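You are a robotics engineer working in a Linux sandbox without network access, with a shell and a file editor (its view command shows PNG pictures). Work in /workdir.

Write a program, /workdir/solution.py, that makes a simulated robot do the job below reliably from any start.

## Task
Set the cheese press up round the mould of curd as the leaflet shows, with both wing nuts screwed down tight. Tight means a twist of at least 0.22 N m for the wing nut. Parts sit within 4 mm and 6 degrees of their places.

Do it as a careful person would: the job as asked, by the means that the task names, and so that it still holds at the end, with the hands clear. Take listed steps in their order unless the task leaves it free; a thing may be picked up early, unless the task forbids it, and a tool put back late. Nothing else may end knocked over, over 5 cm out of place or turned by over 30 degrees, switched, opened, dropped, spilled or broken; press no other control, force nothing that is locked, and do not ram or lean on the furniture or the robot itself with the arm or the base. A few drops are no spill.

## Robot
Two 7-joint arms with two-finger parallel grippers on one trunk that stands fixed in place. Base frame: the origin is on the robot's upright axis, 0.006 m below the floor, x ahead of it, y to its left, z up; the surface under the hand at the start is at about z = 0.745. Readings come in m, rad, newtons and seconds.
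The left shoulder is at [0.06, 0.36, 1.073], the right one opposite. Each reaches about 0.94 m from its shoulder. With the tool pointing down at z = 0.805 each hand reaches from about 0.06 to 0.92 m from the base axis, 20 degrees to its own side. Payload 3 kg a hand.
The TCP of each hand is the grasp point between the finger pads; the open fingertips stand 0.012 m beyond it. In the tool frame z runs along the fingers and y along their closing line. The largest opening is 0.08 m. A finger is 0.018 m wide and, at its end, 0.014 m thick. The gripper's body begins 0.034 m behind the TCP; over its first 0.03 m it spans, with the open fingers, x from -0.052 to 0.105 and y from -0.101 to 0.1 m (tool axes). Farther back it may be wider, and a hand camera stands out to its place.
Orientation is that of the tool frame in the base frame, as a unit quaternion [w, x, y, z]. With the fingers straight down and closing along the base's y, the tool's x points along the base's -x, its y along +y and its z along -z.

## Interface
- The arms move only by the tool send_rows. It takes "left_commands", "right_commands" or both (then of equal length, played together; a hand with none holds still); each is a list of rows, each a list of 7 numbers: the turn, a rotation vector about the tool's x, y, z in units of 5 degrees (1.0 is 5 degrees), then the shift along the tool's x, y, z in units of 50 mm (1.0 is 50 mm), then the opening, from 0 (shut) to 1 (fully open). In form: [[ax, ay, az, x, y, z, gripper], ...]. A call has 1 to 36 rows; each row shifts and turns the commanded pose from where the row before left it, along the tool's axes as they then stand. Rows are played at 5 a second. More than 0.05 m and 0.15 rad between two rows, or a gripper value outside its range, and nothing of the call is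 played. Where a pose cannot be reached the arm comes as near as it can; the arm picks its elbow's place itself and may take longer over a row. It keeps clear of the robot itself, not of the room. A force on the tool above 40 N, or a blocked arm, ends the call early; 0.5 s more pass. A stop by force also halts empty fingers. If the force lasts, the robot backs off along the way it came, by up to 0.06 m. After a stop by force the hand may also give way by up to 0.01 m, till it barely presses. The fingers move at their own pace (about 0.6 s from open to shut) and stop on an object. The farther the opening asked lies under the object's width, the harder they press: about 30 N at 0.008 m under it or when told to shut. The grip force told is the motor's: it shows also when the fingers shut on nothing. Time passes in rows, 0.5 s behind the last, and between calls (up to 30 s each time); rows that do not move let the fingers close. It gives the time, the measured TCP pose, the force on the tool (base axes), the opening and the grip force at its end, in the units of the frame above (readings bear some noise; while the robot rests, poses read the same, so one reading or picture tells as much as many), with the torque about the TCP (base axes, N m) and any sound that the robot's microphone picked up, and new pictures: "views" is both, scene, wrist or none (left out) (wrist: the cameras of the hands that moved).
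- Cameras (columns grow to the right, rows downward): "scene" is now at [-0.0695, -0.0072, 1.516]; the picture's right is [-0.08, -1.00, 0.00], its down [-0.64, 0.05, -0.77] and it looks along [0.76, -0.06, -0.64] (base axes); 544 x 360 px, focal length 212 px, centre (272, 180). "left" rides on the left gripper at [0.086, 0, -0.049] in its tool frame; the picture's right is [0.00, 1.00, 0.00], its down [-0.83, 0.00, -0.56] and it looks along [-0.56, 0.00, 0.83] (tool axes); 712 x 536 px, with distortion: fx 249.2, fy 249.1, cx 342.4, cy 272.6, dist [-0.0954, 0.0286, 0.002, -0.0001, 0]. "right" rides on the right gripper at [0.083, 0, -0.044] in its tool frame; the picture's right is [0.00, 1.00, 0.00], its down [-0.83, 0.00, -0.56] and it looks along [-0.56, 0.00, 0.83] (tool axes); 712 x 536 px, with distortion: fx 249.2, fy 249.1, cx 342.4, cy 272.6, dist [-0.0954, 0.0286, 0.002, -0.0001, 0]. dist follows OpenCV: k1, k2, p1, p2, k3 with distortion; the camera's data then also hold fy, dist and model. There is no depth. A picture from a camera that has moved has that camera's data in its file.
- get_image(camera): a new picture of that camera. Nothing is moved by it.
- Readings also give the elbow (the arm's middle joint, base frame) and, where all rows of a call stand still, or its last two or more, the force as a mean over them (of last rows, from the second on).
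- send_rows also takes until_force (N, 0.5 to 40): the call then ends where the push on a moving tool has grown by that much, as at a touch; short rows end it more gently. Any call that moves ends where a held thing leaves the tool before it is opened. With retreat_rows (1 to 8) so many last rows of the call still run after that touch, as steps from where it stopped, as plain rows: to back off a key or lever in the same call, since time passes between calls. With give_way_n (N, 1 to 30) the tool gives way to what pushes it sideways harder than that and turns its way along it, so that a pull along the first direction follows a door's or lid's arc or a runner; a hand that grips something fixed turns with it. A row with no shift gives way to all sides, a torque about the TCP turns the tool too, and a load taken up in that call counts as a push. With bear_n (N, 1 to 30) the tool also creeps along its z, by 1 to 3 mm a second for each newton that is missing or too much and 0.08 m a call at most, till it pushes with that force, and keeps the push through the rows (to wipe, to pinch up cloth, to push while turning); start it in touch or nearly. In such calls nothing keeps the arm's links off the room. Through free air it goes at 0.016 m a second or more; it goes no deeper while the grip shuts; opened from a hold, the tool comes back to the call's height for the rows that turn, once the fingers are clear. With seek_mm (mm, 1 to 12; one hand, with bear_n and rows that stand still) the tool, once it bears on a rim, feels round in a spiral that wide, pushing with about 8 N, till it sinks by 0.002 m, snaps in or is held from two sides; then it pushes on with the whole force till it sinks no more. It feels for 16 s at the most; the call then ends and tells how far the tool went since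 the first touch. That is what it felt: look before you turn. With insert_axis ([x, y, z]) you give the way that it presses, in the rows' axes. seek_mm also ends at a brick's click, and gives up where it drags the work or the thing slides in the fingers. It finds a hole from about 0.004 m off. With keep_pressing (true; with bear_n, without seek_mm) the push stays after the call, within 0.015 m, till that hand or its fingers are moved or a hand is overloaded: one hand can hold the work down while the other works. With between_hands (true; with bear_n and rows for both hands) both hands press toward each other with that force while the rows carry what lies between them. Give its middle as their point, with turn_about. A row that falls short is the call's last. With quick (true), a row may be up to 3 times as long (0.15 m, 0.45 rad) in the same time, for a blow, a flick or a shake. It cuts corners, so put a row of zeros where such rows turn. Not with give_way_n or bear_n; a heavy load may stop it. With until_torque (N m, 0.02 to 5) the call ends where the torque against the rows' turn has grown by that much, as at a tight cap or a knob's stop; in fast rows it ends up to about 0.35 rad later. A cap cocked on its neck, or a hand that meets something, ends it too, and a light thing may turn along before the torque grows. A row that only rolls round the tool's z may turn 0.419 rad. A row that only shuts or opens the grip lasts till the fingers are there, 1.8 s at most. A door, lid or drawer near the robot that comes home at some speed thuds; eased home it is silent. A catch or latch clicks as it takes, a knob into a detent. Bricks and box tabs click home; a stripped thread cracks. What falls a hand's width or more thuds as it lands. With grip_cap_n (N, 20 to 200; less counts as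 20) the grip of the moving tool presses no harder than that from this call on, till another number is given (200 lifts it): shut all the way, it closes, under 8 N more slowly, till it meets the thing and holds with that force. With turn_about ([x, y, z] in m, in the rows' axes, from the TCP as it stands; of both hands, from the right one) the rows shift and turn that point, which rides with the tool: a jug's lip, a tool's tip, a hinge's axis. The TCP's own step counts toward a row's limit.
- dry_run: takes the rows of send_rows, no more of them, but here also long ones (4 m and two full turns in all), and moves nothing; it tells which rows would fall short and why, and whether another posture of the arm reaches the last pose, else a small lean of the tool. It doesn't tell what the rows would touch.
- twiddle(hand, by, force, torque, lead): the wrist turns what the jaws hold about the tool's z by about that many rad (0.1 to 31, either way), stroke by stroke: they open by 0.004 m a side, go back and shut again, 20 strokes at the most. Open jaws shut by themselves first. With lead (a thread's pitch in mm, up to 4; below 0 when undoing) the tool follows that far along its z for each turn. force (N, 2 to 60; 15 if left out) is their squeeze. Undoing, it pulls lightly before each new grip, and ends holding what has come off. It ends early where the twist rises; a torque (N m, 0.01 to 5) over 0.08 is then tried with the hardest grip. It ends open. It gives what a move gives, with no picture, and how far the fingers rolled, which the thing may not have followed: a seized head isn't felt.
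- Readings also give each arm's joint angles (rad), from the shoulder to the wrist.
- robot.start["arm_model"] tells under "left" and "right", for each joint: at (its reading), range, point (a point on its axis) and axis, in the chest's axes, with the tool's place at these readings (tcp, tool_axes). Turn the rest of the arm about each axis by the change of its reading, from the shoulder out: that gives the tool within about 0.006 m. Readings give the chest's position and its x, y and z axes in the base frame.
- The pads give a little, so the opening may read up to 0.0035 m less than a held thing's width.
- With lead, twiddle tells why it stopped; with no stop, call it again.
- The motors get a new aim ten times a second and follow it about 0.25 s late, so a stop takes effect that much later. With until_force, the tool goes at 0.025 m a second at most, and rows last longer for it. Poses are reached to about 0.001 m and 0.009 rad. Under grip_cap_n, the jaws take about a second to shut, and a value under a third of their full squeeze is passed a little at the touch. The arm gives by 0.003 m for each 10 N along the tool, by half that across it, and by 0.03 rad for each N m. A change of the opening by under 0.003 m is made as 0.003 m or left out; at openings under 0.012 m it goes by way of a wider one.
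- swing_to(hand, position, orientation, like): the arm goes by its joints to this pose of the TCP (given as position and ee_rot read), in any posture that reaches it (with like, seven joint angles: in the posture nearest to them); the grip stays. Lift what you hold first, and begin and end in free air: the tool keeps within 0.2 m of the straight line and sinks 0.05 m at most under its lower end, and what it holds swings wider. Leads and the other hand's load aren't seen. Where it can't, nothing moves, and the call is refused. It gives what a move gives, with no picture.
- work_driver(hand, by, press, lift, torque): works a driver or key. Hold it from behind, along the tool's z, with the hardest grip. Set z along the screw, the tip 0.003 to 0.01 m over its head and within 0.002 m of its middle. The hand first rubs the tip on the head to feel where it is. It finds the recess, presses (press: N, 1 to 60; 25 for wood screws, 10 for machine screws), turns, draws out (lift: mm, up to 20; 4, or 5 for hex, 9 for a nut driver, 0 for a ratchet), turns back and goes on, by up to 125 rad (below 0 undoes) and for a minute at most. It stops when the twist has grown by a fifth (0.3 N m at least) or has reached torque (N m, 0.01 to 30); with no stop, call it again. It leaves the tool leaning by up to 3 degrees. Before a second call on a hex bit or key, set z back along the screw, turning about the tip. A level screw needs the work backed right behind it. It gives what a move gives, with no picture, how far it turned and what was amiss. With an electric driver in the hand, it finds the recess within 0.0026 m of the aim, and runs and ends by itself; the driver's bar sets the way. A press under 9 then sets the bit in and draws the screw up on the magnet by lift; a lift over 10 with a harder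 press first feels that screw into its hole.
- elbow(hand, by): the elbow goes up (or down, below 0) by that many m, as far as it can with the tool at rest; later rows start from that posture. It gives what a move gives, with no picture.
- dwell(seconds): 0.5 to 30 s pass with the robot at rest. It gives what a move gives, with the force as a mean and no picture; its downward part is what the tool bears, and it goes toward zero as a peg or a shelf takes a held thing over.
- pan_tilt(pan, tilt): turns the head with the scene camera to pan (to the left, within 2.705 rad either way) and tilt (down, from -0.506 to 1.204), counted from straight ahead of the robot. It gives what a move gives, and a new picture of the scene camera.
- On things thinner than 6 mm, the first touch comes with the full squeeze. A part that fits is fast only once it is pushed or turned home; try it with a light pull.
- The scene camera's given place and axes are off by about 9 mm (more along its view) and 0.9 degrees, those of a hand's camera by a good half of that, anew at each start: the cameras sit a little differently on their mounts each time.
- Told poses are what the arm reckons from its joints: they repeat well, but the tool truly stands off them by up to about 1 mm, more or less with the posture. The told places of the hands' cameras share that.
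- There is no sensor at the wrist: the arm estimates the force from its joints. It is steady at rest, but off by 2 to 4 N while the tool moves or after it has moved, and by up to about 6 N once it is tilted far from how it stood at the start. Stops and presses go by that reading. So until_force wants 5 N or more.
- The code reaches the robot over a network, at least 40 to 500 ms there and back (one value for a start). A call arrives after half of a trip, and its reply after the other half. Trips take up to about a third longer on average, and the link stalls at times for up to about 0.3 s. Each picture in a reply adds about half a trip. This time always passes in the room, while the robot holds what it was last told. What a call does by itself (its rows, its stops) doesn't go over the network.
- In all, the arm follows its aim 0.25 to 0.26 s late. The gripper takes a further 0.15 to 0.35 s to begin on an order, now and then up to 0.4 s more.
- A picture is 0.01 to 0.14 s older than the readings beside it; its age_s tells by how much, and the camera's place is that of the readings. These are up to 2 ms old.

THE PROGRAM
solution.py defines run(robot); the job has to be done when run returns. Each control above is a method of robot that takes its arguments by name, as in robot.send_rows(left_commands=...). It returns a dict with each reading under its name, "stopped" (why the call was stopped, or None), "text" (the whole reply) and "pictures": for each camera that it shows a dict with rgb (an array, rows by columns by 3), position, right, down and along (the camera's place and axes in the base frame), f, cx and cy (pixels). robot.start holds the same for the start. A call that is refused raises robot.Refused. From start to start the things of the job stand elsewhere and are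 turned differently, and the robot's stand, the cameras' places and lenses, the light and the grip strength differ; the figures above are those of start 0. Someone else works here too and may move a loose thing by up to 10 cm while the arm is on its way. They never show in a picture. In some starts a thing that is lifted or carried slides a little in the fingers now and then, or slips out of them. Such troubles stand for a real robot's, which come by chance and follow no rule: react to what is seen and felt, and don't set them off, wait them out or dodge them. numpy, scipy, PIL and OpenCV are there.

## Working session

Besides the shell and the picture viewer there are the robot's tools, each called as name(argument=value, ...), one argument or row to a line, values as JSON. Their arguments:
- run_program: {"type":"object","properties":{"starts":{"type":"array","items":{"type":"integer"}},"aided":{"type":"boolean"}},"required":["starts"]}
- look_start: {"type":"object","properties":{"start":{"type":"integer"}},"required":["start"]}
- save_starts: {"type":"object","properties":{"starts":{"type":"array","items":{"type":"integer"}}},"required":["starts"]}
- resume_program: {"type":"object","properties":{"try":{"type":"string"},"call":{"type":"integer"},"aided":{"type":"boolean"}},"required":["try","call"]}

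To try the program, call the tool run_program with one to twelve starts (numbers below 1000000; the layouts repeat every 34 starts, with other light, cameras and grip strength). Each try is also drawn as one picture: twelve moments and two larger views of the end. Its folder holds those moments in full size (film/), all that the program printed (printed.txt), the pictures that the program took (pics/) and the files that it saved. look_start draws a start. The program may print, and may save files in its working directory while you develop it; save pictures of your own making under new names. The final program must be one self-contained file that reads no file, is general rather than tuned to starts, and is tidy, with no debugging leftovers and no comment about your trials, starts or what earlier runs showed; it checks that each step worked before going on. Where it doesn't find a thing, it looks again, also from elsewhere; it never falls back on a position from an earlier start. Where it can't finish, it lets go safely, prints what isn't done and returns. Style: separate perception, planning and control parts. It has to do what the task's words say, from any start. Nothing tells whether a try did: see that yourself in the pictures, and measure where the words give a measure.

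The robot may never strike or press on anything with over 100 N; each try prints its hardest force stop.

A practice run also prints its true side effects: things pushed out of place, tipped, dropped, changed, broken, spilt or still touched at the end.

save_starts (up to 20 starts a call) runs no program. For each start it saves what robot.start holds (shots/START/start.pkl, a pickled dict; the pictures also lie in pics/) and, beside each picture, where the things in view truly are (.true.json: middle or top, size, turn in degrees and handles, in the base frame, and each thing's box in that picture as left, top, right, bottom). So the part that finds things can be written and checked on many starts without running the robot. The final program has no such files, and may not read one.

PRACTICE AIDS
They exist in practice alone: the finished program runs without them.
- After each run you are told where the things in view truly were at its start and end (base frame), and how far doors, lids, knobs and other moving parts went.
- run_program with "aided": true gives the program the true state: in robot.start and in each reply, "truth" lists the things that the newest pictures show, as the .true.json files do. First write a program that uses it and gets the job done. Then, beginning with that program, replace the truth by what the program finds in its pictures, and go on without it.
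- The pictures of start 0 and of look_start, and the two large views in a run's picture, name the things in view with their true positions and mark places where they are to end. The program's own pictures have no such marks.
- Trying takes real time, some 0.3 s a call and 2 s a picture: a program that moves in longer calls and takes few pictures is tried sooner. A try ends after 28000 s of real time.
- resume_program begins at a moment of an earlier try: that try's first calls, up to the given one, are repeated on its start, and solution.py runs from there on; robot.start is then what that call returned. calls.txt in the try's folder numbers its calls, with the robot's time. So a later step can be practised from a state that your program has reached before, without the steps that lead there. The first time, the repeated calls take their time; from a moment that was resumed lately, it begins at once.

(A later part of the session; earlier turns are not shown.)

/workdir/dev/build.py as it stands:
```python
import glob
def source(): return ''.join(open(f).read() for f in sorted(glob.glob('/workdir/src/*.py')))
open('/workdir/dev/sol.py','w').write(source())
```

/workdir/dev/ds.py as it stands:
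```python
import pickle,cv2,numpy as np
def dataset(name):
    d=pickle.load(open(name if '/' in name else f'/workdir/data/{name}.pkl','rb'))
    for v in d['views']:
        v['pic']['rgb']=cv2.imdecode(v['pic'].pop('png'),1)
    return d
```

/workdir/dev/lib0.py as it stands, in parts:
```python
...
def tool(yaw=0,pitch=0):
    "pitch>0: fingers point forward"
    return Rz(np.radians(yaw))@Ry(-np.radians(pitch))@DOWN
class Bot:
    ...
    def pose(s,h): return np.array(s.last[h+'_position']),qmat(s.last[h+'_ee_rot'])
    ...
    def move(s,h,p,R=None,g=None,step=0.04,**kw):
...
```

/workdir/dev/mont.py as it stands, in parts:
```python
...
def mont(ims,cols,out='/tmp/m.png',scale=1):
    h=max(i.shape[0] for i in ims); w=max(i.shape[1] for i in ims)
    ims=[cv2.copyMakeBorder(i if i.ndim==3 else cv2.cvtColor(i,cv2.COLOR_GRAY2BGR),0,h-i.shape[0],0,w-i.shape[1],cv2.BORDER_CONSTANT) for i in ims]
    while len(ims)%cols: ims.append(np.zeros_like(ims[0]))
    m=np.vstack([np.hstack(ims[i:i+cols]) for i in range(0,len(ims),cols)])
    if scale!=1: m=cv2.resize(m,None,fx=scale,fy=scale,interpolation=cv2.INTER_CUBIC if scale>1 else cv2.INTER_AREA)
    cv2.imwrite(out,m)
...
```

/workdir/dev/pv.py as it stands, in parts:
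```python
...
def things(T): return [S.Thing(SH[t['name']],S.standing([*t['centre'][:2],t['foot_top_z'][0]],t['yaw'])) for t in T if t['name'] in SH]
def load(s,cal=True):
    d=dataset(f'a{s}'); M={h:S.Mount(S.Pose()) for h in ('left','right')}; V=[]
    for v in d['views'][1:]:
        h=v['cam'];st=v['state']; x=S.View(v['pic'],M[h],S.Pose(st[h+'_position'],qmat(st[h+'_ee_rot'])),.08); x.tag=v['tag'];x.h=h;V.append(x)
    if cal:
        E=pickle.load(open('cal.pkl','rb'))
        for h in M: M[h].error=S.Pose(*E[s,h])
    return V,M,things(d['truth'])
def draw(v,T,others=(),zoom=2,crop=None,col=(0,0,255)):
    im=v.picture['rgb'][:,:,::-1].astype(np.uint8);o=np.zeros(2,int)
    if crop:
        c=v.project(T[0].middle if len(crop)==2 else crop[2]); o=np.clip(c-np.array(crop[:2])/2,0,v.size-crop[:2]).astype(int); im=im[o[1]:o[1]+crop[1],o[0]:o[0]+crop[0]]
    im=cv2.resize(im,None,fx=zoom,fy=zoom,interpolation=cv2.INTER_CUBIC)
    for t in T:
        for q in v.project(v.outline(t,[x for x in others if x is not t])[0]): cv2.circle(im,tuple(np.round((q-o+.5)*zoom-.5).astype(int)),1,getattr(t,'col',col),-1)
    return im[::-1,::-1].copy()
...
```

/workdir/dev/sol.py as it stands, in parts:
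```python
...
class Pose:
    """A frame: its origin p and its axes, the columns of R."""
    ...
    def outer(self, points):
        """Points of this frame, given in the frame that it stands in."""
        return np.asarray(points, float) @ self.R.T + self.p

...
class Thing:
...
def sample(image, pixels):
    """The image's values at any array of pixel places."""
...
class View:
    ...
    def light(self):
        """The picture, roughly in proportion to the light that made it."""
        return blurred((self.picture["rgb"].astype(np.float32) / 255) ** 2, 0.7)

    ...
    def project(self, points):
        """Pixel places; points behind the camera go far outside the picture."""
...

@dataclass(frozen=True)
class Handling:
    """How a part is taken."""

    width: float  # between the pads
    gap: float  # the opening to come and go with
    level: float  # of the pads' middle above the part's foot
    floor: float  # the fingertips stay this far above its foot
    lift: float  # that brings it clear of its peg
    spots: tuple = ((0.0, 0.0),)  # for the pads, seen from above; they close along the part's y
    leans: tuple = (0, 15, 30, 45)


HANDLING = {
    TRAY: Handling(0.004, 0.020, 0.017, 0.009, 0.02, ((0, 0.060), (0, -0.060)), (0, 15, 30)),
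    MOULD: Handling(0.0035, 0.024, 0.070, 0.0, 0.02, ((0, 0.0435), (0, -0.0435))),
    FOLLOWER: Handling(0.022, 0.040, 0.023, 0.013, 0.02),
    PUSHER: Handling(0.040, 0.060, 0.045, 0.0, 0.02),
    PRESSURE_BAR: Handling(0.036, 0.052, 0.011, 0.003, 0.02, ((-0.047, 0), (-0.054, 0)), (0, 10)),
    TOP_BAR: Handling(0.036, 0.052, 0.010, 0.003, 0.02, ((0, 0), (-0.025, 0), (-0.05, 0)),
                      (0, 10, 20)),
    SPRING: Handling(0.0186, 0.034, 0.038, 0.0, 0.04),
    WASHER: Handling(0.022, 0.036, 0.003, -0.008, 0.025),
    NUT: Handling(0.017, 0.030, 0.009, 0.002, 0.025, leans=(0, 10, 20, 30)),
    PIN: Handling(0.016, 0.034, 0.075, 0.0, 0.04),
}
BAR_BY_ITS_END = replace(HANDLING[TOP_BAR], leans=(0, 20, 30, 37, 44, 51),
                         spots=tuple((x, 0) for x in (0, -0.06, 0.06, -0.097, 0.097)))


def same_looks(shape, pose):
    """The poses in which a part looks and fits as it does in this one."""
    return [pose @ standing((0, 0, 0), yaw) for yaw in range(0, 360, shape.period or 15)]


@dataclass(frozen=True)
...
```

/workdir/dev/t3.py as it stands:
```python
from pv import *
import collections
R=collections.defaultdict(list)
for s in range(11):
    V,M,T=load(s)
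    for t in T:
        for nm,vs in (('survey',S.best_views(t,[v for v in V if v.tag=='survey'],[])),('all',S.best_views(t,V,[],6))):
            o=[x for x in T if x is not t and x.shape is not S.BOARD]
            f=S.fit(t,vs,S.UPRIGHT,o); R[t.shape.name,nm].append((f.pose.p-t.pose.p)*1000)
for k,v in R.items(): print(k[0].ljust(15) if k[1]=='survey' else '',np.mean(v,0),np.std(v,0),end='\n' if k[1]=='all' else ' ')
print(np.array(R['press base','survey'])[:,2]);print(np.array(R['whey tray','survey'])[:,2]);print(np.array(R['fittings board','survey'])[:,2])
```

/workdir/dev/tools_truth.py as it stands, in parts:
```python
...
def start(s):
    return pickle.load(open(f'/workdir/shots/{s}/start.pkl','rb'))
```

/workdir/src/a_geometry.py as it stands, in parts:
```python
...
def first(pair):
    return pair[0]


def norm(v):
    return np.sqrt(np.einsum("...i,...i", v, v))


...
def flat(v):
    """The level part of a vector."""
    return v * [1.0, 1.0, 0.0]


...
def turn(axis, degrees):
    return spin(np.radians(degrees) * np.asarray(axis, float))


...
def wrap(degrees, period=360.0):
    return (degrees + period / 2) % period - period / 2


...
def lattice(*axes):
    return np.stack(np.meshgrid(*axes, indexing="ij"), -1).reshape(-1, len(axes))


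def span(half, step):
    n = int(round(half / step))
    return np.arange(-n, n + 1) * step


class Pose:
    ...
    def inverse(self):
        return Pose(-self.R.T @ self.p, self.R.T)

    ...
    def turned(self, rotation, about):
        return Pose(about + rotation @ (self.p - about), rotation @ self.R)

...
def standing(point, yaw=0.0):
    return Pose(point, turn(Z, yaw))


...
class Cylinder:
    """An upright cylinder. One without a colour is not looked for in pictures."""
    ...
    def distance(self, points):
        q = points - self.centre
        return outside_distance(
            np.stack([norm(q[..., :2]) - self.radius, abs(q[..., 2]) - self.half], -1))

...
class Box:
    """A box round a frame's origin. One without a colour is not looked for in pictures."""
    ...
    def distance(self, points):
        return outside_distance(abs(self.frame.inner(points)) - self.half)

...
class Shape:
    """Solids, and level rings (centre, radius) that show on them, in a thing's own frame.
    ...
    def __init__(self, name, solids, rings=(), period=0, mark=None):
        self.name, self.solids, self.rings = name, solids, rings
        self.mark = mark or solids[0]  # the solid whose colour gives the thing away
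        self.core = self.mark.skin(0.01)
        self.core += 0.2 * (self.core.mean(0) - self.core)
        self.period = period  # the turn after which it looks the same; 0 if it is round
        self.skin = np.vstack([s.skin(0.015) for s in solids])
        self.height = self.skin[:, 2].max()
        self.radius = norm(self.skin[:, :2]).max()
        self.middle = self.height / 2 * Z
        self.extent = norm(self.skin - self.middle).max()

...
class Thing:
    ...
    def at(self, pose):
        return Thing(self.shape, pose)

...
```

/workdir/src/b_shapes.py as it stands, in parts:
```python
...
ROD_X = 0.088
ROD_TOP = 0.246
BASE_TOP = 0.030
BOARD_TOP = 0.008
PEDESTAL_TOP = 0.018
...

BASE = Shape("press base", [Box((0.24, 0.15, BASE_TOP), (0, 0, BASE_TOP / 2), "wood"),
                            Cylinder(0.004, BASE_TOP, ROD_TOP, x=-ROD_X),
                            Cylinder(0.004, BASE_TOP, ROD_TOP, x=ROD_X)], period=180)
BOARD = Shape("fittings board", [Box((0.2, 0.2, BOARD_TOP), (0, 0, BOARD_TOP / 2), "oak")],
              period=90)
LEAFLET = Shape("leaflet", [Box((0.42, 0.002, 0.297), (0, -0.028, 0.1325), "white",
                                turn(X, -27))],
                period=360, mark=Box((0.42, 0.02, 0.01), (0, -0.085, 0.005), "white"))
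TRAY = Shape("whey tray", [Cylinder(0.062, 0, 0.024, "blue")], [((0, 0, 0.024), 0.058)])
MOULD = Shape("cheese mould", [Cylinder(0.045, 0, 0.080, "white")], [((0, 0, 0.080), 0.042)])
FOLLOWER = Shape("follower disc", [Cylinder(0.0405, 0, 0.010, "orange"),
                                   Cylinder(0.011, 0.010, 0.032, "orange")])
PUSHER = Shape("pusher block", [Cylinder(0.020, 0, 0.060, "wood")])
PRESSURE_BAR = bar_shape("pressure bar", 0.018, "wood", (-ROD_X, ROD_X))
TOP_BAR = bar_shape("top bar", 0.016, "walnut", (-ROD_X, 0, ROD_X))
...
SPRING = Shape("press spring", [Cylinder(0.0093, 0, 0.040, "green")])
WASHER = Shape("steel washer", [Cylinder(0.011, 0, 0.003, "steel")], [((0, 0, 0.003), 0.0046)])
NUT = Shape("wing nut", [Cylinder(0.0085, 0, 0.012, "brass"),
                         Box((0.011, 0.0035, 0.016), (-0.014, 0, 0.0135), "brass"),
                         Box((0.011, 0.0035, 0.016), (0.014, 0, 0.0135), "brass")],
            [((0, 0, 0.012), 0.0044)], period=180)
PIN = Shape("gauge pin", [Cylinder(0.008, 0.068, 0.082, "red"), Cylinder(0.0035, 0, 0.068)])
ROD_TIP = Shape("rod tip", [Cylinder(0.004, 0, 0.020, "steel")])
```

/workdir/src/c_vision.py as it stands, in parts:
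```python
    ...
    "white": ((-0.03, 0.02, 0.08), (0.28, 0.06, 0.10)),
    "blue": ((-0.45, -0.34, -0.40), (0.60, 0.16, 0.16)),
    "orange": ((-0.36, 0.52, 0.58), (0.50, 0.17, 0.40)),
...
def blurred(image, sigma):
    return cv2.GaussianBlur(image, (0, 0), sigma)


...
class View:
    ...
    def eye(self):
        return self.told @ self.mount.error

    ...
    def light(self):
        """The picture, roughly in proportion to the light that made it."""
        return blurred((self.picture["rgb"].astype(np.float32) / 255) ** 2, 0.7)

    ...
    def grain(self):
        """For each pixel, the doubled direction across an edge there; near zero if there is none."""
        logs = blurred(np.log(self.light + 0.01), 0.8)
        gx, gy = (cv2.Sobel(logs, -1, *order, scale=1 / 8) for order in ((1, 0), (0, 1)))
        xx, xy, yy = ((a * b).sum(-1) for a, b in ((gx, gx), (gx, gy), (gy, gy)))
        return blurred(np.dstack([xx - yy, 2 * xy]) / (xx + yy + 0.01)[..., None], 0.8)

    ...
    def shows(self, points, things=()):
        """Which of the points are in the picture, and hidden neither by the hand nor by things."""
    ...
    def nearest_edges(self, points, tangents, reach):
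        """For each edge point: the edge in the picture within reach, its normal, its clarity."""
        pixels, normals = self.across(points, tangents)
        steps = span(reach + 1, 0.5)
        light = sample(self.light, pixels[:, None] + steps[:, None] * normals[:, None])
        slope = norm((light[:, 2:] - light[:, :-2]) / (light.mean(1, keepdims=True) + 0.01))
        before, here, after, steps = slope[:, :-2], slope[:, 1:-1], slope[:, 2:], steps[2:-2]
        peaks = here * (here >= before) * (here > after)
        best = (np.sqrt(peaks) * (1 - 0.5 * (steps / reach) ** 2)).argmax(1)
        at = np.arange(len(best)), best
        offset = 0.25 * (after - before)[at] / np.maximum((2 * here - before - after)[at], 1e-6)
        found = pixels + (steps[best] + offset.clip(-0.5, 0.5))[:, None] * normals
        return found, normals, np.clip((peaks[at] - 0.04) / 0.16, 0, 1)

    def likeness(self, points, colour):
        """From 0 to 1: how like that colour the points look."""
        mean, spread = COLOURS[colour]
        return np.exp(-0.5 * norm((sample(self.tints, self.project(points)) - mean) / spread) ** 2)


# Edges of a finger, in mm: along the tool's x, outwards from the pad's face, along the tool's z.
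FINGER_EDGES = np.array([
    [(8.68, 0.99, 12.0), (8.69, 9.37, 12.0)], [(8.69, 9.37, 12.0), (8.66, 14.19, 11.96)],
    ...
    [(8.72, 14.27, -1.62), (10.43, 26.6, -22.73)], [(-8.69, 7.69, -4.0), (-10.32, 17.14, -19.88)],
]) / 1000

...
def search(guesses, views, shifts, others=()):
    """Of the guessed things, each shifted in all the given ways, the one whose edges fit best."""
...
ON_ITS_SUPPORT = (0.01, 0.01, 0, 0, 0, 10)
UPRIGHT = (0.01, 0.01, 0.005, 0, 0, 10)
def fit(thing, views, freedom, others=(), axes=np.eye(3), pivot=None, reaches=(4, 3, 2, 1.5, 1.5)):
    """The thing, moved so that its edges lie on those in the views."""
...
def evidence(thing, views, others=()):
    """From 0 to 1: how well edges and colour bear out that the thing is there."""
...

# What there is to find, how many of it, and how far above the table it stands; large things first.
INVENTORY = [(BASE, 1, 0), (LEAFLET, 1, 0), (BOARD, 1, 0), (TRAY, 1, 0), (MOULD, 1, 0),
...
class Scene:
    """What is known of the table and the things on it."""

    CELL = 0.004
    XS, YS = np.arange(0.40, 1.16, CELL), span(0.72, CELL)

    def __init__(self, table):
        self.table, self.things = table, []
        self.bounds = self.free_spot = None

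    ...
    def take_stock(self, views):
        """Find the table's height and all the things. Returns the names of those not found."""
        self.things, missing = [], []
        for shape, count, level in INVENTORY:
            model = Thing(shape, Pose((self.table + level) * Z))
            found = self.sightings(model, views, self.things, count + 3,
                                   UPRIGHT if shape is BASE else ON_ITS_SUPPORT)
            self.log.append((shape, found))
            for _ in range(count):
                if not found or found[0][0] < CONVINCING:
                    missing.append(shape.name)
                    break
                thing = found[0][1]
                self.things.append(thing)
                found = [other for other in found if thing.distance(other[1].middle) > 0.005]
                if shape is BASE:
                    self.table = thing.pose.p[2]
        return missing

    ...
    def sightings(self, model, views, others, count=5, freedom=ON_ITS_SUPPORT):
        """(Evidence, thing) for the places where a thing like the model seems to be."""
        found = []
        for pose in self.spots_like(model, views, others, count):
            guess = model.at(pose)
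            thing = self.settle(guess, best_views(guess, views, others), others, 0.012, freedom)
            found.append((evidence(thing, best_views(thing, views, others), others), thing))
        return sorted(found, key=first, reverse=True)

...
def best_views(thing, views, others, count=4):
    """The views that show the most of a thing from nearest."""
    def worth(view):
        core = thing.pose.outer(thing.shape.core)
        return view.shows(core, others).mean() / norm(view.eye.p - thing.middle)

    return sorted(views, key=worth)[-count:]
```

```bash
cd /workdir && cat dev/lib0.py > solution.py && cat >> solution.py <<'E'
def run(robot):
    b=Bot(robot); T=[t for t in robot.start['truth'] if t['name']=='cheese press base'][0]; z=T['foot_top_z'][0]; y=T['centre'][1]
    import io,contextlib
    for h,s in (('right',-1),('left',1)):
      for x in (.62,.75):
        with contextlib.redirect_stdout(io.StringIO()):
            b.move(h,[x,y+.56*s,1.08],tool(90*s*-1)); b.move(h,[x,y+.56*s,z+.025],g=.5); 
            r=b.move(h,[x,y+.56*s,z+.005],step=.001,until_force=5)
        r2=robot.dwell(seconds=.5)
        print(h,round(r[h+'_position'][2]-z,4),r[h+'_wrist_force'],r2[h+'_mean force'],r['stopped'])
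        with contextlib.redirect_stdout(io.StringIO()): b.move(h,[x,y+.56*s,1.08])
E
cd dev; for g in 1.0 1.5; do sed "s/255) \*\* 2, 0.7/255) ** $g, 0.7/" sol.py > /tmp/sol.py; python - <<E
import sys,types; sys.modules['build']=types.ModuleType('b'); sys.path.insert(0,'/tmp'); sys.dont_write_bytecode=True; exec(open('t3.py').read())
E
done; rm /tmp/sol.py
```

```text
press base      [ 0.11  0.   -4.07] [0.43 0.61 0.56]  [-0.07  0.23 -4.23] [0.46 0.7  0.48]
whey tray       [ 0.21  0.03 -3.51] [0.41 0.4  0.44]  [ 0.24  0.11 -3.08] [0.35 0.35 0.42]
cheese mould    [ 0.34 -0.46 -2.28] [0.54 0.82 0.88]  [ 0.29 -0.23 -2.09] [0.44 0.64 0.6 ]
follower disc   [ 0.52  0.18 -3.31] [0.66 0.61 0.79]  [ 0.46  0.15 -3.37] [0.49 0.44 0.41]
pusher block    [ 0.2  -0.09 -2.43] [0.64 0.4  0.9 ]  [ 0.21  0.01 -2.54] [0.42 0.4  0.36]
pressure bar    [-0.1   0.23 -2.24] [0.54 0.78 0.76]  [-0.2   0.29 -2.19] [0.66 0.68 0.67]
gauge pin       [ 0.58 -0.29 -3.65] [0.59 0.7  0.7 ]  [ 0.53 -0.13 -2.91] [0.6  0.57 1.01]
press spring    [ 0.62  0.21 -3.39] [0.89 0.66 1.82]  [ 0.47  0.02 -2.07] [0.77 0.49 0.98]
top bar         [ 0.53 -0.2  -2.91] [0.59 0.74 0.6 ]  [ 0.18 -0.05 -2.25] [0.53 0.64 0.54]
steel washer    [ 0.07  0.   -2.86] [0.58 0.61 0.75]  [-0.03  0.03 -1.69] [0.5  0.6  0.71]
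wing nut        [ 0.33 -0.11 -4.3 ] [0.63 0.38 0.8 ]  [ 0.4  -0.   -3.43] [0.49 0.36 0.73]
fittings board  [ 0.54 -0.29 -4.08] [0.74 0.69 0.67]  [ 0.58 -0.04 -3.53] [0.56 0.59 0.55]
leaflet         [ 1.04 -0.36 -0.12] [1.96 1.19 2.11]  [ 1.2  -0.27 -0.29] [1.2  1.08 1.23]
[-3.96 -4.32 -3.85 -4.62 -3.58 -3.31 -2.99 -4.18 -4.73 -4.68 -4.53]
[-4.16 -3.62 -3.57 -3.22 -3.62 -3.06 -2.74 -4.09 -4.04 -3.18 -3.34]
[-4.07 -3.84 -4.67 -3.55 -4.28 -4.33 -2.91 -3.12 -5.35 -4.26 -4.51]
press base      [ 0.16  0.01 -4.33] [0.43 0.64 0.55]  [-0.09  0.27 -4.55] [0.46 0.71 0.51]
whey tray       [ 0.19  0.05 -3.44] [0.41 0.41 0.45]  [ 0.22  0.14 -3.05] [0.35 0.35 0.44]
cheese mould    [ 0.42 -0.43 -2.59] [0.53 0.82 0.85]  [ 0.33 -0.23 -2.29] [0.42 0.65 0.52]
follower disc   [ 0.59  0.24 -3.52] [0.66 0.62 0.82]  [ 0.49  0.16 -3.4 ] [0.49 0.43 0.45]
pusher block    [ 0.22 -0.06 -2.51] [0.63 0.39 0.87]  [ 0.24  0.   -2.59] [0.42 0.39 0.36]
pressure bar    [-0.01  0.21 -2.4 ] [0.53 0.8  0.7 ]  [-0.14  0.28 -2.27] [0.68 0.68 0.69]
gauge pin       [ 0.62 -0.32 -3.69] [0.65 0.68 0.78]  [ 0.51 -0.12 -2.87] [0.59 0.53 0.99]
press spring    [ 0.56  0.29 -3.33] [0.83 0.71 1.66]  [ 0.44  0.03 -2.12] [0.85 0.55 1.04]
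top bar         [ 0.41 -0.14 -2.67] [0.58 0.73 0.69]  [ 0.14 -0.05 -2.17] [0.54 0.65 0.56]
steel washer    [ 0.11 -0.01 -2.87] [0.57 0.62 0.74]  [ 0.    0.04 -1.68] [0.51 0.58 0.71]
wing nut        [ 0.3  -0.12 -4.3 ] [0.63 0.38 0.75]  [ 0.38 -0.   -3.34] [0.47 0.35 0.62]
fittings board  [ 0.57 -0.33 -4.18] [0.73 0.69 0.74]  [ 0.62 -0.04 -3.56] [0.56 0.59 0.61]
leaflet         [ 1.14 -0.31  0.08] [1.67 1.16 1.81]  [ 1.44 -0.23 -0.3 ] [1.23 1.07 1.24]
[-4.29 -4.66 -4.12 -4.88 -3.77 -3.5  -3.42 -4.29 -5.11 -4.85 -4.71]
[-4.13 -3.48 -3.51 -3.17 -3.58 -3.03 -2.63 -4.07 -3.96 -3.07 -3.22]
[-4.29 -3.94 -4.86 -3.7  -4.36 -4.5  -2.82 -3.07 -5.53 -4.4  -4.54]
```

run_program(
  starts=[5],
  aided=true,
)

```text
start 5: the program ran to its end; ended at 50 s after 20 calls; force stops 0; side effects: none; picture: runs/010_start5/film.png
truly, at the start (base frame, m): cheese press base middle [0.688, -0.016, 0.857], turned -85.0 degrees; whey tray middle [0.665, 0.208, 0.746], turned -100.0 degrees; cheese mould middle [0.878, 0.162, 0.774], turned -76.0 degrees; follower disc middle [0.713, 0.382, 0.75], turned -89.0 degrees; pusher block middle [0.623, 0.377, 0.764], turned -67.0 degrees; pressure bar middle [0.857, -0.056, 0.743], turned -87.0 degrees; gauge pin middle [0.743, -0.383, 0.783], turned -98.0 degrees; press spring middle [0.762, -0.244, 0.762], turned -98.0 degrees; press spring middle [0.753, -0.313, 0.762], turned -98.0 degrees; top bar middle [0.857, -0.317, 0.742], turned -94.0 degrees; steel washer middle [0.693, -0.235, 0.753], turned -98.0 degrees; steel washer middle [0.683, -0.304, 0.753], turned -98.0 degrees; wing nut middle [0.628, -0.226, 0.753], turned -98.0 degrees; wing nut middle [0.619, -0.295, 0.753], turned -98.0 degrees; fittings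 board middle [0.689, -0.3, 0.751], turned -98.0 degrees
truly, at the end (base frame, m): cheese press base middle [0.688, -0.016, 0.857], turned -85.0 degrees; whey tray middle [0.665, 0.208, 0.746], turned -100.0 degrees; cheese mould middle [0.878, 0.162, 0.774], turned -76.0 degrees; follower disc middle [0.713, 0.382, 0.75], turned -89.0 degrees; pusher block middle [0.623, 0.377, 0.764], turned -67.0 degrees; pressure bar middle [0.857, -0.056, 0.743], turned -87.0 degrees; gauge pin middle [0.743, -0.383, 0.783], turned -98.0 degrees; press spring middle [0.762, -0.244, 0.762], turned -98.0 degrees; press spring middle [0.753, -0.313, 0.762], turned -98.0 degrees; top bar middle [0.857, -0.317, 0.742], turned -94.0 degrees; steel washer middle [0.693, -0.235, 0.753], turned -98.0 degrees; steel washer middle [0.683, -0.304, 0.753], turned -98.0 degrees; wing nut middle [0.628, -0.226, 0.753], turned -98.0 degrees; wing nut middle [0.619, -0.295, 0.753], turned -98.0 degrees; fittings board middle [0.689, -0.3, 0.751], turned -98.0 degrees
right 0.0128 [0.2, 0.3, 0.6] [0.28, 0.35, 0.63] stopped in row 16 (right hand): the force on the tool changed by as much as was asked; the commanded pose now lies on the row's line, as far along as the tool got
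right 0.0129 [-1.4, -0.7, 2.0] [-1.01, -0.66, 1.96] stopped in row 16 (right hand): the force on the tool changed by as much as was asked; the commanded pose now lies on the row's line, as far along as the tool got
left 0.0124 [-1.0, -0.2, 0.7] [-0.88, -0.1, 0.81] stopped in row 15 (left hand): the force on the tool changed by as much as was asked; the commanded pose now lies on the row's line, as far along as the tool got
left 0.0127 [-0.7, 0.2, 1.1] [-0.73, 0.21, 0.91] stopped in row 16 (left hand): the force on the tool changed by as much as was asked; the commanded pose now lies on the row's line, as far along as the tool got
```

```bash
cd /workdir && python - <<'E'
import re
p='/workdir/src/c_vision.py'; s=open(p).read()
i=s.index('FINGER_EDGES = np.array(['); j=s.index(']) / 1000',i)
blk=re.sub(r'\(([-\d.]+), ([-\d.]+), ([-\d.]+)\)',lambda m:'(%.1f, %.1f, %.1f)'%(float(m[1]),float(m[2]),float(m[3])-2.4),s[i:j])
s=s[:i]+blk+s[j:]
s=s.replace('''        """The picture, roughly in proportion to the light that made it."""
        return blurred((self.picture["rgb"].astype(np.float32) / 255) ** 2, 0.7)''','''        return blurred((self.picture["rgb"].astype(np.float32) / 255) ** 1.5, 0.7)''')
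s=s.replace("np.log(self.light + 0.01)","np.log(self.light + 0.02)").replace("(xx + yy + 0.01)","(xx + yy + 0.005)").replace("keepdims=True) + 0.01))","keepdims=True) + 0.02))").replace("(peaks[at] - 0.04) / 0.16","(peaks[at] - 0.03) / 0.12")
open(p,'w').write(s)
E
cd dev && python pv.py >/dev/null && python t3.py | head -13 && cat > t4.py <<'E'
from pv import *
V,M,T=load(4);g=lambda sh:[t for t in T if t.shape is sh]
b=g(S.BASE)[0]; tip=lambda k:S.Thing(S.ROD_TIP,b.pose@S.Pose((k*.088,0,.226)))
ims=[draw(V[6],[b],zoom=4,crop=(110,100,b.pose.outer((-.12,-.075,.02)))),draw(V[6],[b],zoom=4,crop=(110,100,b.pose.outer((-.11,.05,.03)))),
draw(V[6],g(S.TRAY),zoom=2,crop=(220,200)),draw(V[8],g(S.FOLLOWER),zoom=3,crop=(146,133)),
draw(V[19],g(S.NUT)[1:],zoom=5,crop=(88,80)),draw(V[18],g(S.NUT)[:1],zoom=4,crop=(110,100)),draw(V[18],g(S.SPRING),zoom=7,crop=(62,57)),draw(V[18],g(S.PIN),zoom=4,crop=(110,100)),
draw(V[14],[tip(1)],zoom=7,crop=(62,57)),draw(V[15],[tip(1)],zoom=5,crop=(88,80)),draw(V[15],[tip(-1)],zoom=7,crop=(62,57)),draw(V[18],g(S.WASHER),zoom=7,crop=(62,57))]
mont(ims,4)
E
python t4.py
```

```text
press base      [ 0.13  0.01 -1.9 ] [0.43 0.63 0.55]  [-0.09  0.26 -2.12] [0.46 0.7  0.52]
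whey tray       [ 0.15  0.05 -1.03] [0.4  0.4  0.51]  [ 0.19  0.14 -0.62] [0.36 0.35 0.44]
cheese mould    [ 0.37 -0.42 -0.15] [0.54 0.82 0.83]  [ 0.29 -0.23 -0.06] [0.45 0.66 0.49]
follower disc   [ 0.56  0.23 -1.11] [0.66 0.61 0.82]  [ 0.45  0.15 -0.97] [0.48 0.43 0.46]
pusher block    [ 0.19 -0.06 -0.07] [0.64 0.39 0.91]  [ 0.22  0.   -0.16] [0.41 0.39 0.37]
pressure bar    [-0.03  0.22  0.03] [0.52 0.8  0.7 ]  [-0.11  0.29  0.1 ] [0.68 0.68 0.7 ]
gauge pin       [ 0.59 -0.34 -1.32] [0.64 0.67 0.8 ]  [ 0.43 -0.1  -0.65] [0.61 0.5  0.75]
press spring    [ 0.49  0.27 -1.06] [0.92 0.71 1.76]  [ 0.33  0.14 -0.07] [0.83 0.48 1.11]
top bar         [ 0.38 -0.14 -0.24] [0.58 0.73 0.69]  [ 0.11 -0.04  0.27] [0.55 0.64 0.57]
steel washer    [ 0.07 -0.02 -0.48] [0.57 0.62 0.74]  [-0.03  0.03  0.74] [0.5  0.58 0.7 ]
wing nut        [ 0.26 -0.11 -1.93] [0.61 0.38 0.76]  [ 0.34 -0.03 -1.22] [0.48 0.35 0.65]
fittings board  [ 0.53 -0.32 -1.77] [0.73 0.69 0.75]  [ 0.58 -0.04 -1.14] [0.55 0.59 0.62]
leaflet         [ 3.75 -0.18 -0.88] [1.64 1.22 1.79]  [ 2.07 -0.11  1.23] [0.93 1.18 1.3 ]
```

View /tmp/m.png

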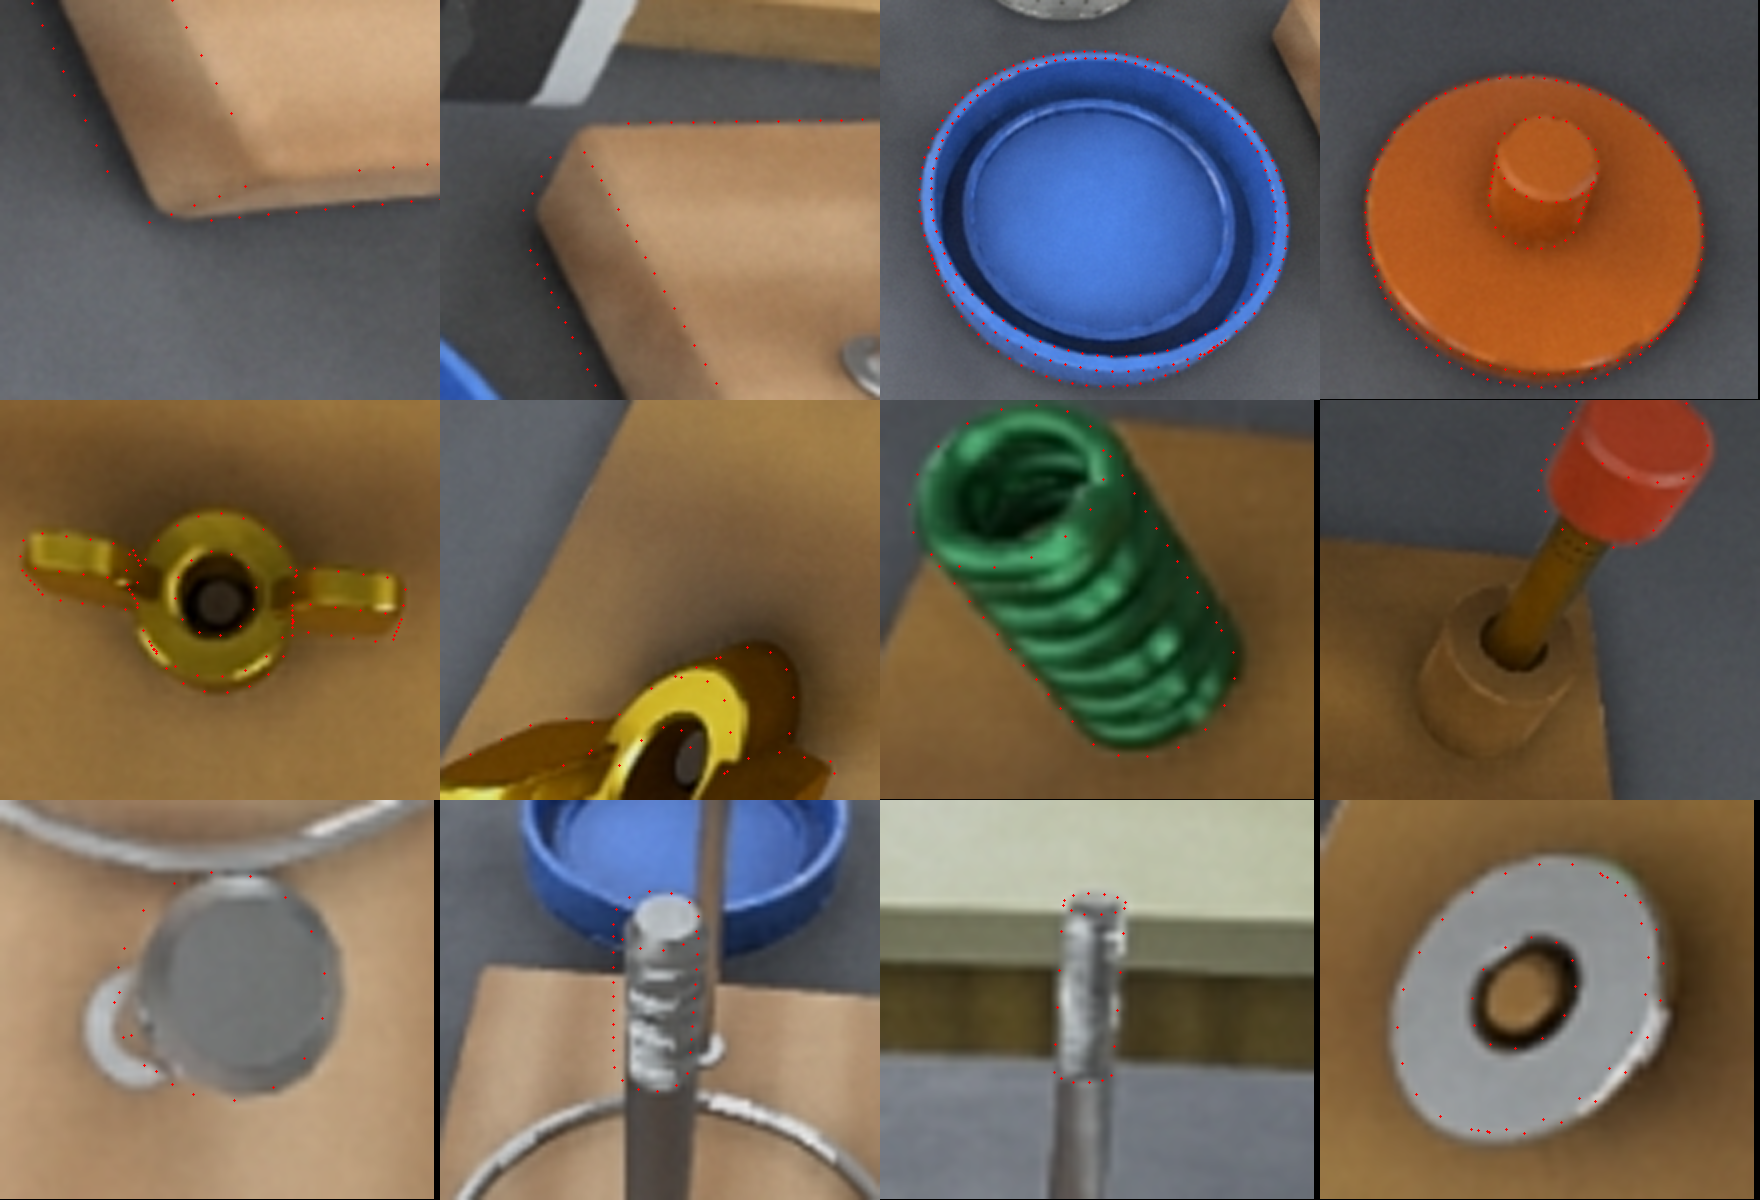

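```bash
cd /workdir && df -h . | tail -1 && python - <<'E'
p='/workdir/src/a_geometry.py'; s=open(p).read()
s=s.replace('''        self.core = self.mark.skin(0.01)
        self.core += 0.2 * (self.core.mean(0) - self.core)
''','''        skins = [s.skin(0.01) for s in [self.mark] + [s for s in solids[1:] if s.colour]]
        self.core = np.vstack([0.8 * skin + 0.2 * skin.mean(0) for skin in skins])
''')
s=s.replace("self.height = self.skin[:, 2].max()\n        self.radius = norm(self.skin[:, :2]).max()\n","self.height = self.skin[:, 2].max()\n")
open(p,'w').write(s)
p='/workdir/src/b_shapes.py'; s=open(p).read()
s=s.replace('Box((0.24, 0.15, BASE_TOP), (0, 0, BASE_TOP / 2), "wood")','Box((0.238, 0.148, 0.0278), (0, 0, BASE_TOP / 2), "wood")')
s=s.replace('Box((0.2, 0.2, BOARD_TOP), (0','Box((0.199, 0.199, 0.0074), (0')
s=s.replace('Cylinder(0.045, 0, 0.080, "white")','Cylinder(0.045, 0, 0.080, "cream")')
s=s.replace('[Cylinder(0.062, 0, 0.024, "blue")], [((0, 0, 0.024), 0.058)]','[Cylinder(0.0618, 0.0005, 0.0235, "blue")], [((0, 0, 0.0235), 0.0582)]')
s=s.replace('Cylinder(0.0405, 0, 0.010, "orange")','Cylinder(0.0401, 0.0005, 0.0095, "orange")').replace('Cylinder(0.011, 0.010, 0.032, "orange")','Cylinder(0.0108, 0.0095, 0.0316, "orange")')
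s=s.replace('''PIN = Shape("gauge pin", [Cylinder(0.008, 0.068, 0.082, "red"), Cylinder(0.0035, 0, 0.068)])''','''PIN = Shape("gauge pin", [Cylinder(0.0079, 0.0683, 0.0817, "red"),
                          Cylinder(0.0035, 0, 0.068, "brass")],
            mark=Cylinder(0.008, 0.068, 0.082, "red"))''')
s=s.replace('ROD_TIP = Shape("rod tip", [Cylinder(0.004, 0, 0.020, "steel")])\n','')
s=s.replace('BOARD = Shape(','''THREADS = Shape("rods", [Cylinder(0.004, ROD_TOP - 0.020, ROD_TOP - 0.0008, "steel", x=x)
                         for x in (-ROD_X, ROD_X)],
                [((x, 0, ROD_TOP), 0.0032) for x in (-ROD_X, ROD_X)], period=180)
BOARD = Shape(''')
open(p,'w').write(s)
p='/workdir/src/a_geometry.py'; s=open(p).read()
s=s.replace("skins = [s.skin(0.01) for s in [self.mark] + [s for s in solids[1:] if s.colour]]","alike = [s for s in solids[1:] if s.colour == self.mark.colour]\n        skins = [s.skin(0.01) for s in (self.mark, *alike)]")
open(p,'w').write(s)

p='/workdir/src/c_vision.py'; s=open(p).read()
s=s.replace('''    "blue": (''','''    "cream": ((-0.15, 0.02, 0.16), (0.30, 0.07, 0.14)),\n    "blue": (''')
i=s.index('# What there is to find')
open(p,'w').write(s[:i])

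p='/workdir/src/b_shapes.py'; s=open(p).read().rstrip('\n')+'''


@dataclass(frozen=True)
class Step:
    """A part's place in the press."""

    shape: Shape
    x: float  # along the base
    level: float  # of the part's foot above the table
    entry: float  # the level from which it has to be let straight down
    guide: Shape  # what it is aimed by
    guide_level: float = 0.0

    def place(self, base_pose):
        return base_pose @ Pose((self.x, 0, self.level))


def on_both_rods(shape, level):
    return [Step(shape, x, level, ROD_TOP, THREADS) for x in (-ROD_X, ROD_X)]


STEPS = [Step(TRAY, 0, 0.031, 0.039, BASE),
         Step(MOULD, 0, 0.035, 0.055, TRAY, 0.031),
         Step(FOLLOWER, 0, 0.085, 0.115, MOULD, 0.035),
         Step(PUSHER, 0, 0.095, 0.117, FOLLOWER, 0.085),
         Step(PRESSURE_BAR, 0, 0.155, ROD_TOP, THREADS),
         *on_both_rods(SPRING, 0.173),
         Step(TOP_BAR, 0, 0.213, ROD_TOP, THREADS),
         *on_both_rods(WASHER, 0.229),
         *on_both_rods(NUT, 0.239),
         Step(PIN, 0, 0.173, 0.229, TOP_BAR, 0.213)]


'''
open(p,'w').write(s)
E
cat > src/d_scene.py <<'E'
def settle(guess, views, others, slack, freedom=ON_ITS_SUPPORT, swing=180):
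    """The best fit of a thing within slack of a guess, and turned by up to swing."""
    shape = guess.shape
    if not shape.period and abs(guess.pose.R[2, 2]) > 0.9:
        swing = 0
    step = max(0.001, slack / 6)
    turns = span(min(swing, 6 if shape.extent > 0.1 else 180), np.degrees(2 * step / shape.extent))
    guesses = [guess.at(guess.pose.turned(turn(Z, by), guess.middle)) for by in turns]
    shifts = lattice(span(slack, step), span(slack, step), span(slack * bool(freedom[2]), 2 * step))
    return fit(search(guesses, views, shifts, others), views, freedom, others)


def best_views(thing, views, others, count=4):
    """The views that show the most of a thing from nearest."""
    def worth(view):
        core = thing.pose.outer(thing.shape.core)
        return view.shows(core, others).mean() / norm(view.eye.p - thing.middle)

    return sorted(views, key=worth)[-count:]


# What there is to find, how many of it, and how far above the table it stands; large things first.
INVENTORY = [(BASE, 1, 0), (LEAFLET, 1, 0), (BOARD, 1, 0), (TRAY, 1, 0), (MOULD, 1, 0),
             (PRESSURE_BAR, 1, 0), (TOP_BAR, 1, 0), (FOLLOWER, 1, 0), (PUSHER, 1, 0),
             (PIN, 1, BOARD_TOP), (SPRING, 2, BOARD_TOP), (WASHER, 2, PEDESTAL_TOP),
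             (NUT, 2, BOARD_TOP)]
CONVINCING = 0.2


class Scene:
    """What is known of the table and the things on it."""

    CELL = 0.004
    XS, YS = np.arange(0.40, 1.16, CELL), span(0.68, CELL)

    def __init__(self, table):
        self.table, self.things = table, []
        self.bounds = self.free_spot = None

    def all(self, shape):
        return [thing for thing in self.things if thing.shape is shape]

    @property
    def base(self):
        return self.all(BASE)[0]

    def others(self, *excepted):
        return [thing for thing in self.things if thing not in excepted]

    def on_table(self, thing):
        return (np.clip(thing.pose.p, *self.bounds) == thing.pose.p)[:2].all()

    def table_spots(self):
        return lattice(self.XS[::10], self.YS[::10], [self.table])

    def seated(self, step):
        """The part that is at this step's place, if there is one."""
        place = step.place(self.base.pose)
        for thing in self.all(step.shape):
            off = thing.pose.p - place.p
            if norm(flat(off)) < 0.006 and abs(off[2]) < 0.012 and thing.pose.tilt < 6:
                return thing
        return None

    def loose(self, shape):
        seated = [self.seated(step) for step in STEPS]
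        return [thing for thing in self.all(shape) if thing not in seated]

    def move_press(self, pose):
        """Give the base this pose, and take along what is seated on it."""
        change = pose @ self.base.pose.inverse()
        for thing in [self.base, *filter(None, map(self.seated, STEPS))]:
            thing.pose = change @ thing.pose

    def take_stock(self, views):
        """Find the table's height and all the things. Returns the names of those not found."""
        self.things, missing = [], []
        for shape, count, level in INVENTORY:
            model = Thing(shape, Pose((self.table + level) * Z))
            found = self.sightings(model, views, self.things, count + 4,
                                   UPRIGHT if shape is BASE else ON_ITS_SUPPORT)
            for _ in range(count):
                if not found or found[0][0] < CONVINCING:
                    missing.append(shape.name)
                    break
                thing = found[0][1]
                self.things.append(thing)
                found = [other for other in found if thing.distance(other[1].middle) > 0.005]
                if shape is BASE:
                    self.table = thing.pose.p[2]
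                    thing.pose = standing(thing.pose.p, wrap(thing.pose.yaw + 90, 180) - 90)
        if not missing and self.bounds is None:
            skin = np.vstack([thing.skin for thing in self.things])
            self.bounds = skin.min(0) + [0.05, 0, 0], skin.max(0)
            self.free_spot = self.base.pose.p + 0.3 * Y
        return missing

    def spots_like(self, model, views, others, count):
        """Poses at which colour suggests a thing like the model, which stands over the origin."""
        mark = model.pose.outer(model.shape.mark.skin(0.01))
        points = lattice(self.XS, self.YS, [mark[:, 2].mean()])
        total, seen = np.zeros(len(points)), np.zeros(len(points))
        for view in views:
            shown = view.shows(points, others)
            total[shown] += np.minimum(view.likeness(points[shown], model.shape.mark.colour), 0.6)
            seen += shown
        like = (total / (seen + 0.5)).reshape(len(self.XS), -1).astype(np.float32)
        half, found = int(norm(mark[:, :2]).max() / self.CELL) + 6, []
        period = model.shape.period if abs(model.pose.R[2, 2]) > 0.9 else 360
        for yaw in np.arange(0, period or 1, min(30, 180 / half)):
            corners = (mark @ turn(Z, yaw).T)[:, 1::-1] / self.CELL + half
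            inside = np.zeros((2 * half + 1, 2 * half + 1), np.float32)
            cv2.fillConvexPoly(inside, cv2.convexHull(np.round(corners).astype(np.int32)), 1)
            around = cv2.dilate(inside, np.ones((7, 7))) - inside
            score = cv2.filter2D(like, -1, inside / inside.sum() - 0.7 * around / around.sum())
            peaks = np.flatnonzero((score == cv2.dilate(score, np.ones((7, 7)))) & (score > 0.03))
            found += [(score.flat[i], flat(points[i]), yaw) for i in peaks]
        chosen = []
        for _, point, yaw in sorted(found, key=first, reverse=True):
            if len(chosen) < count and all(norm(point - pose.p) > 0.02 for pose in chosen):
                chosen.append(standing(point, yaw))
        return [pose @ model.pose for pose in chosen]

    def sightings(self, model, views, others, count, freedom=ON_ITS_SUPPORT):
        """(Evidence, thing) for the places where a thing like the model seems to be."""
        found = []
        for pose in self.spots_like(model, views, others, count):
            guess = model.at(pose)
            thing = settle(guess, best_views(guess, views, others), others, 0.014, freedom)
            found.append((evidence(thing, best_views(thing, views, others), others), thing))
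        return sorted(found, key=first, reverse=True)


E
cat > dev/t2.py <<'E'
from pv import *
o0=S.Scene.sightings
def sg(self,m,*a,**k): f=o0(self,m,*a,**k); self.log.append((m.shape,f)); return f
S.Scene.sightings=sg
for s in map(int,sys.argv[1:]):
    V,M,T=load(s); sc=S.Scene(.74); sc.log=[]; t0=time.time(); SV=[v for v in V if v.tag=='survey']; miss=sc.take_stock(SV)
    print(s,'%.0fs'%(time.time()-t0),miss,'dT %.1f'%(1000*(sc.table-min(t.pose.p[2] for t in T))),end=' ')
    for sh,f in sc.log:
        o=[];bad=0
        for q,t in f:
            c=min((x for x in T if x.shape is sh),key=lambda x:S.norm(x.pose.p-t.pose.p));e=S.norm((c.pose.p-t.pose.p)[:2])*1000;a=S.wrap(t.pose.yaw-c.pose.yaw,sh.period) if sh.period else 0
            if t in sc.things: o.append('%d'%(100*q)+('/%.0fmm'%e if e>2.5 else '')+('/%.0f°'%a if abs(a)>3 else ''))
            elif e>10: bad=max(bad,q)
            elif sh.name in miss: o.append('LOW%.2f'%q)
        print(sh.name.split()[-1][:3],*o,'(%d)'%(100*bad),end=' ')
    print(flush=True)
E
cd dev && (python t2.py 0 1 2 3 4 5 >/tmp/o1 & sleep 1; python t2.py 6 7 8 9 10 11 >/tmp/o2; wait; cat /tmp/o1 /tmp/o2)
```

```text
/dev/vda        252G  2.3G   79G   3% /
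0 11s [] dT 1.5 bas 90 (33) lea 87 (45) boa 83 (45) tra 85 (1) mou 83 (9) bar 80 (30) bar 76 (28) dis 78 (14) blo 81 (20) pin 41 (0) spr 63 61 (3) was 69 69 (21) nut 27 20 (5) 
1 10s ['cheese mould'] dT 0.8 bas 87 (36) lea 65/3mm (38) boa 76 (42) tra 84 (0) mou (13) bar 81 (21) bar 82 (28) dis 75 (11) blo 72 (20) pin 35 (0) spr 64 63 (4) was 81 71 (17) nut 34 30 (26) 
2 10s [] dT 1.3 bas 88 (41) lea 84 (46) boa 78 (41) tra 84 (14) mou 83 (12) bar 81 (37) bar 76 (49) dis 76 (8) blo 76 (16) pin 38 (19) spr 62 60 (5) was 75 70 (17) nut 33 23 (5) 
3 12s ['wing nut'] dT 0.7 bas 90 (32) lea 80 (43) boa 83 (13) tra 83 (26) mou 86 (5) bar 82 (35) bar 78 (30) dis 73 (13) blo 79 (15) pin 35 (1) spr 67 63 (4) was 76 74 (16) nut 27 LOW0.17 (11) 
4 12s [] dT 1.6 bas 89 (19) lea 86/3mm (55) boa 82 (30) tra 87 (0) mou 83 (16) bar 85 (50) bar 79 (44) dis 74 (10) blo 81 (16) pin 34 (0) spr 65 58 (4) was 77 70 (19) nut 44 34 (33) 
5 12s [] dT 2.1 bas 87 (19) lea 80/3mm (27) boa 78 (33) tra 85 (17) mou 84 (10) bar 79 (25) bar 75 (25) dis 74 (9) blo 71 (10) pin 36 (16) spr 65 57 (3) was 74 69 (22) nut 27 25 (12) 
6 11s [] dT 2.1 bas 82 (24) lea 86/3mm (43) boa 82 (45) tra 84 (13) mou 81 (9) bar 82 (53) bar 77 (43) dis 74 (9) blo 71 (27) pin 29 (0) spr 65 63 (0) was 77 69 (20) nut 33 24 (16) 
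7 10s ['cheese mould'] dT 1.3 bas 81 (15) lea 78 (37) boa 76 (17) tra 87 (20) mou (19) bar 80 (26) bar 79 (27) dis 76 (22) blo 77 (14) pin 37 (13) spr 64 60 (0) was 76 66 (4) nut 27 25 (6) 
8 10s ['wing nut'] dT 0.4 bas 87 (31) lea 90/4mm (54) boa 83 (44) tra 87 (24) mou 21/809mm (21) bar 81 (14) bar 76 (30) dis 74 (14) blo 77 (20) pin 39 (0) spr 64 61 (2) was 73 72 (3) nut 27 LOW0.16 (14) 
9 11s [] dT 1.0 bas 85 (31) lea 81 (45) boa 83 (44) tra 82 (0) mou 82 (15) bar 79 (18) bar 83 (24) dis 73 (11) blo 70 (14) pin 35 (2) spr 69 63 (0) was 81 75 (18) nut 29 29 (8) 
10 12s [] dT 0.8 bas 84 (38) lea 85/3mm (45) boa 77 (33) tra 82 (0) mou 81 (8) bar 81 (29) bar 81 (47) dis 73 (6) blo 71 (15) pin 39 (18) spr 65 65 (4) was 79 78 (18) nut 38 31 (5) 
11 11s ['pusher block'] dT 0.1 bas 86 (14) lea 83/3mm (45) boa 81 (42) tra 87 (28) mou 77 (11) bar 78 (30) bar 82 (31) dis 74 (13) blo (13) pin 41 (0) spr 63 60 (0) was 74 72 (17) nut 40/804mm/42° 37/825mm/45° (30) 
```

```bash
cd /workdir/dev && cat > t5.py <<'E'
from pv import *
ims=[]
for s in (1,7,8):
    V,M,T=load(s); m=[t for t in T if t.shape is S.MOULD][0]; v=V[1]
    c=S.sample(v.tints,v.project(m.pose.outer(m.shape.core))); print(s,np.median(c,0),c.std(0),'table',S.sample(v.tints,v.project(m.pose.p+[[0,.12,0],[.1,.1,0]])))
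    mean,sp=S.COLOURS['cream']; ims+=[draw(v,[m],zoom=1),(255*np.exp(-.5*S.norm((v.tints-mean)/sp)**2)).astype(np.uint8)[::-1,::-1].copy()]
mont(ims[::2]+ims[1::2],3,scale=.6)
E
python t5.py
```

```text
1 [-0.24  0.13  0.32] [0.23 0.02 0.14] table [[-0.27  0.07  0.  ]
 [-0.33  0.07 -0.  ]]
7 [-0.14 -0.01  0.08] [0.2  0.02 0.1 ] table [[-0.27 -0.07 -0.01]
 [-0.3  -0.07 -0.02]]
8 [0.11 0.06 0.22] [0.21 0.02 0.13] table [[-0.14  0.01  0.03]
 [-0.23  0.    0.04]]
```

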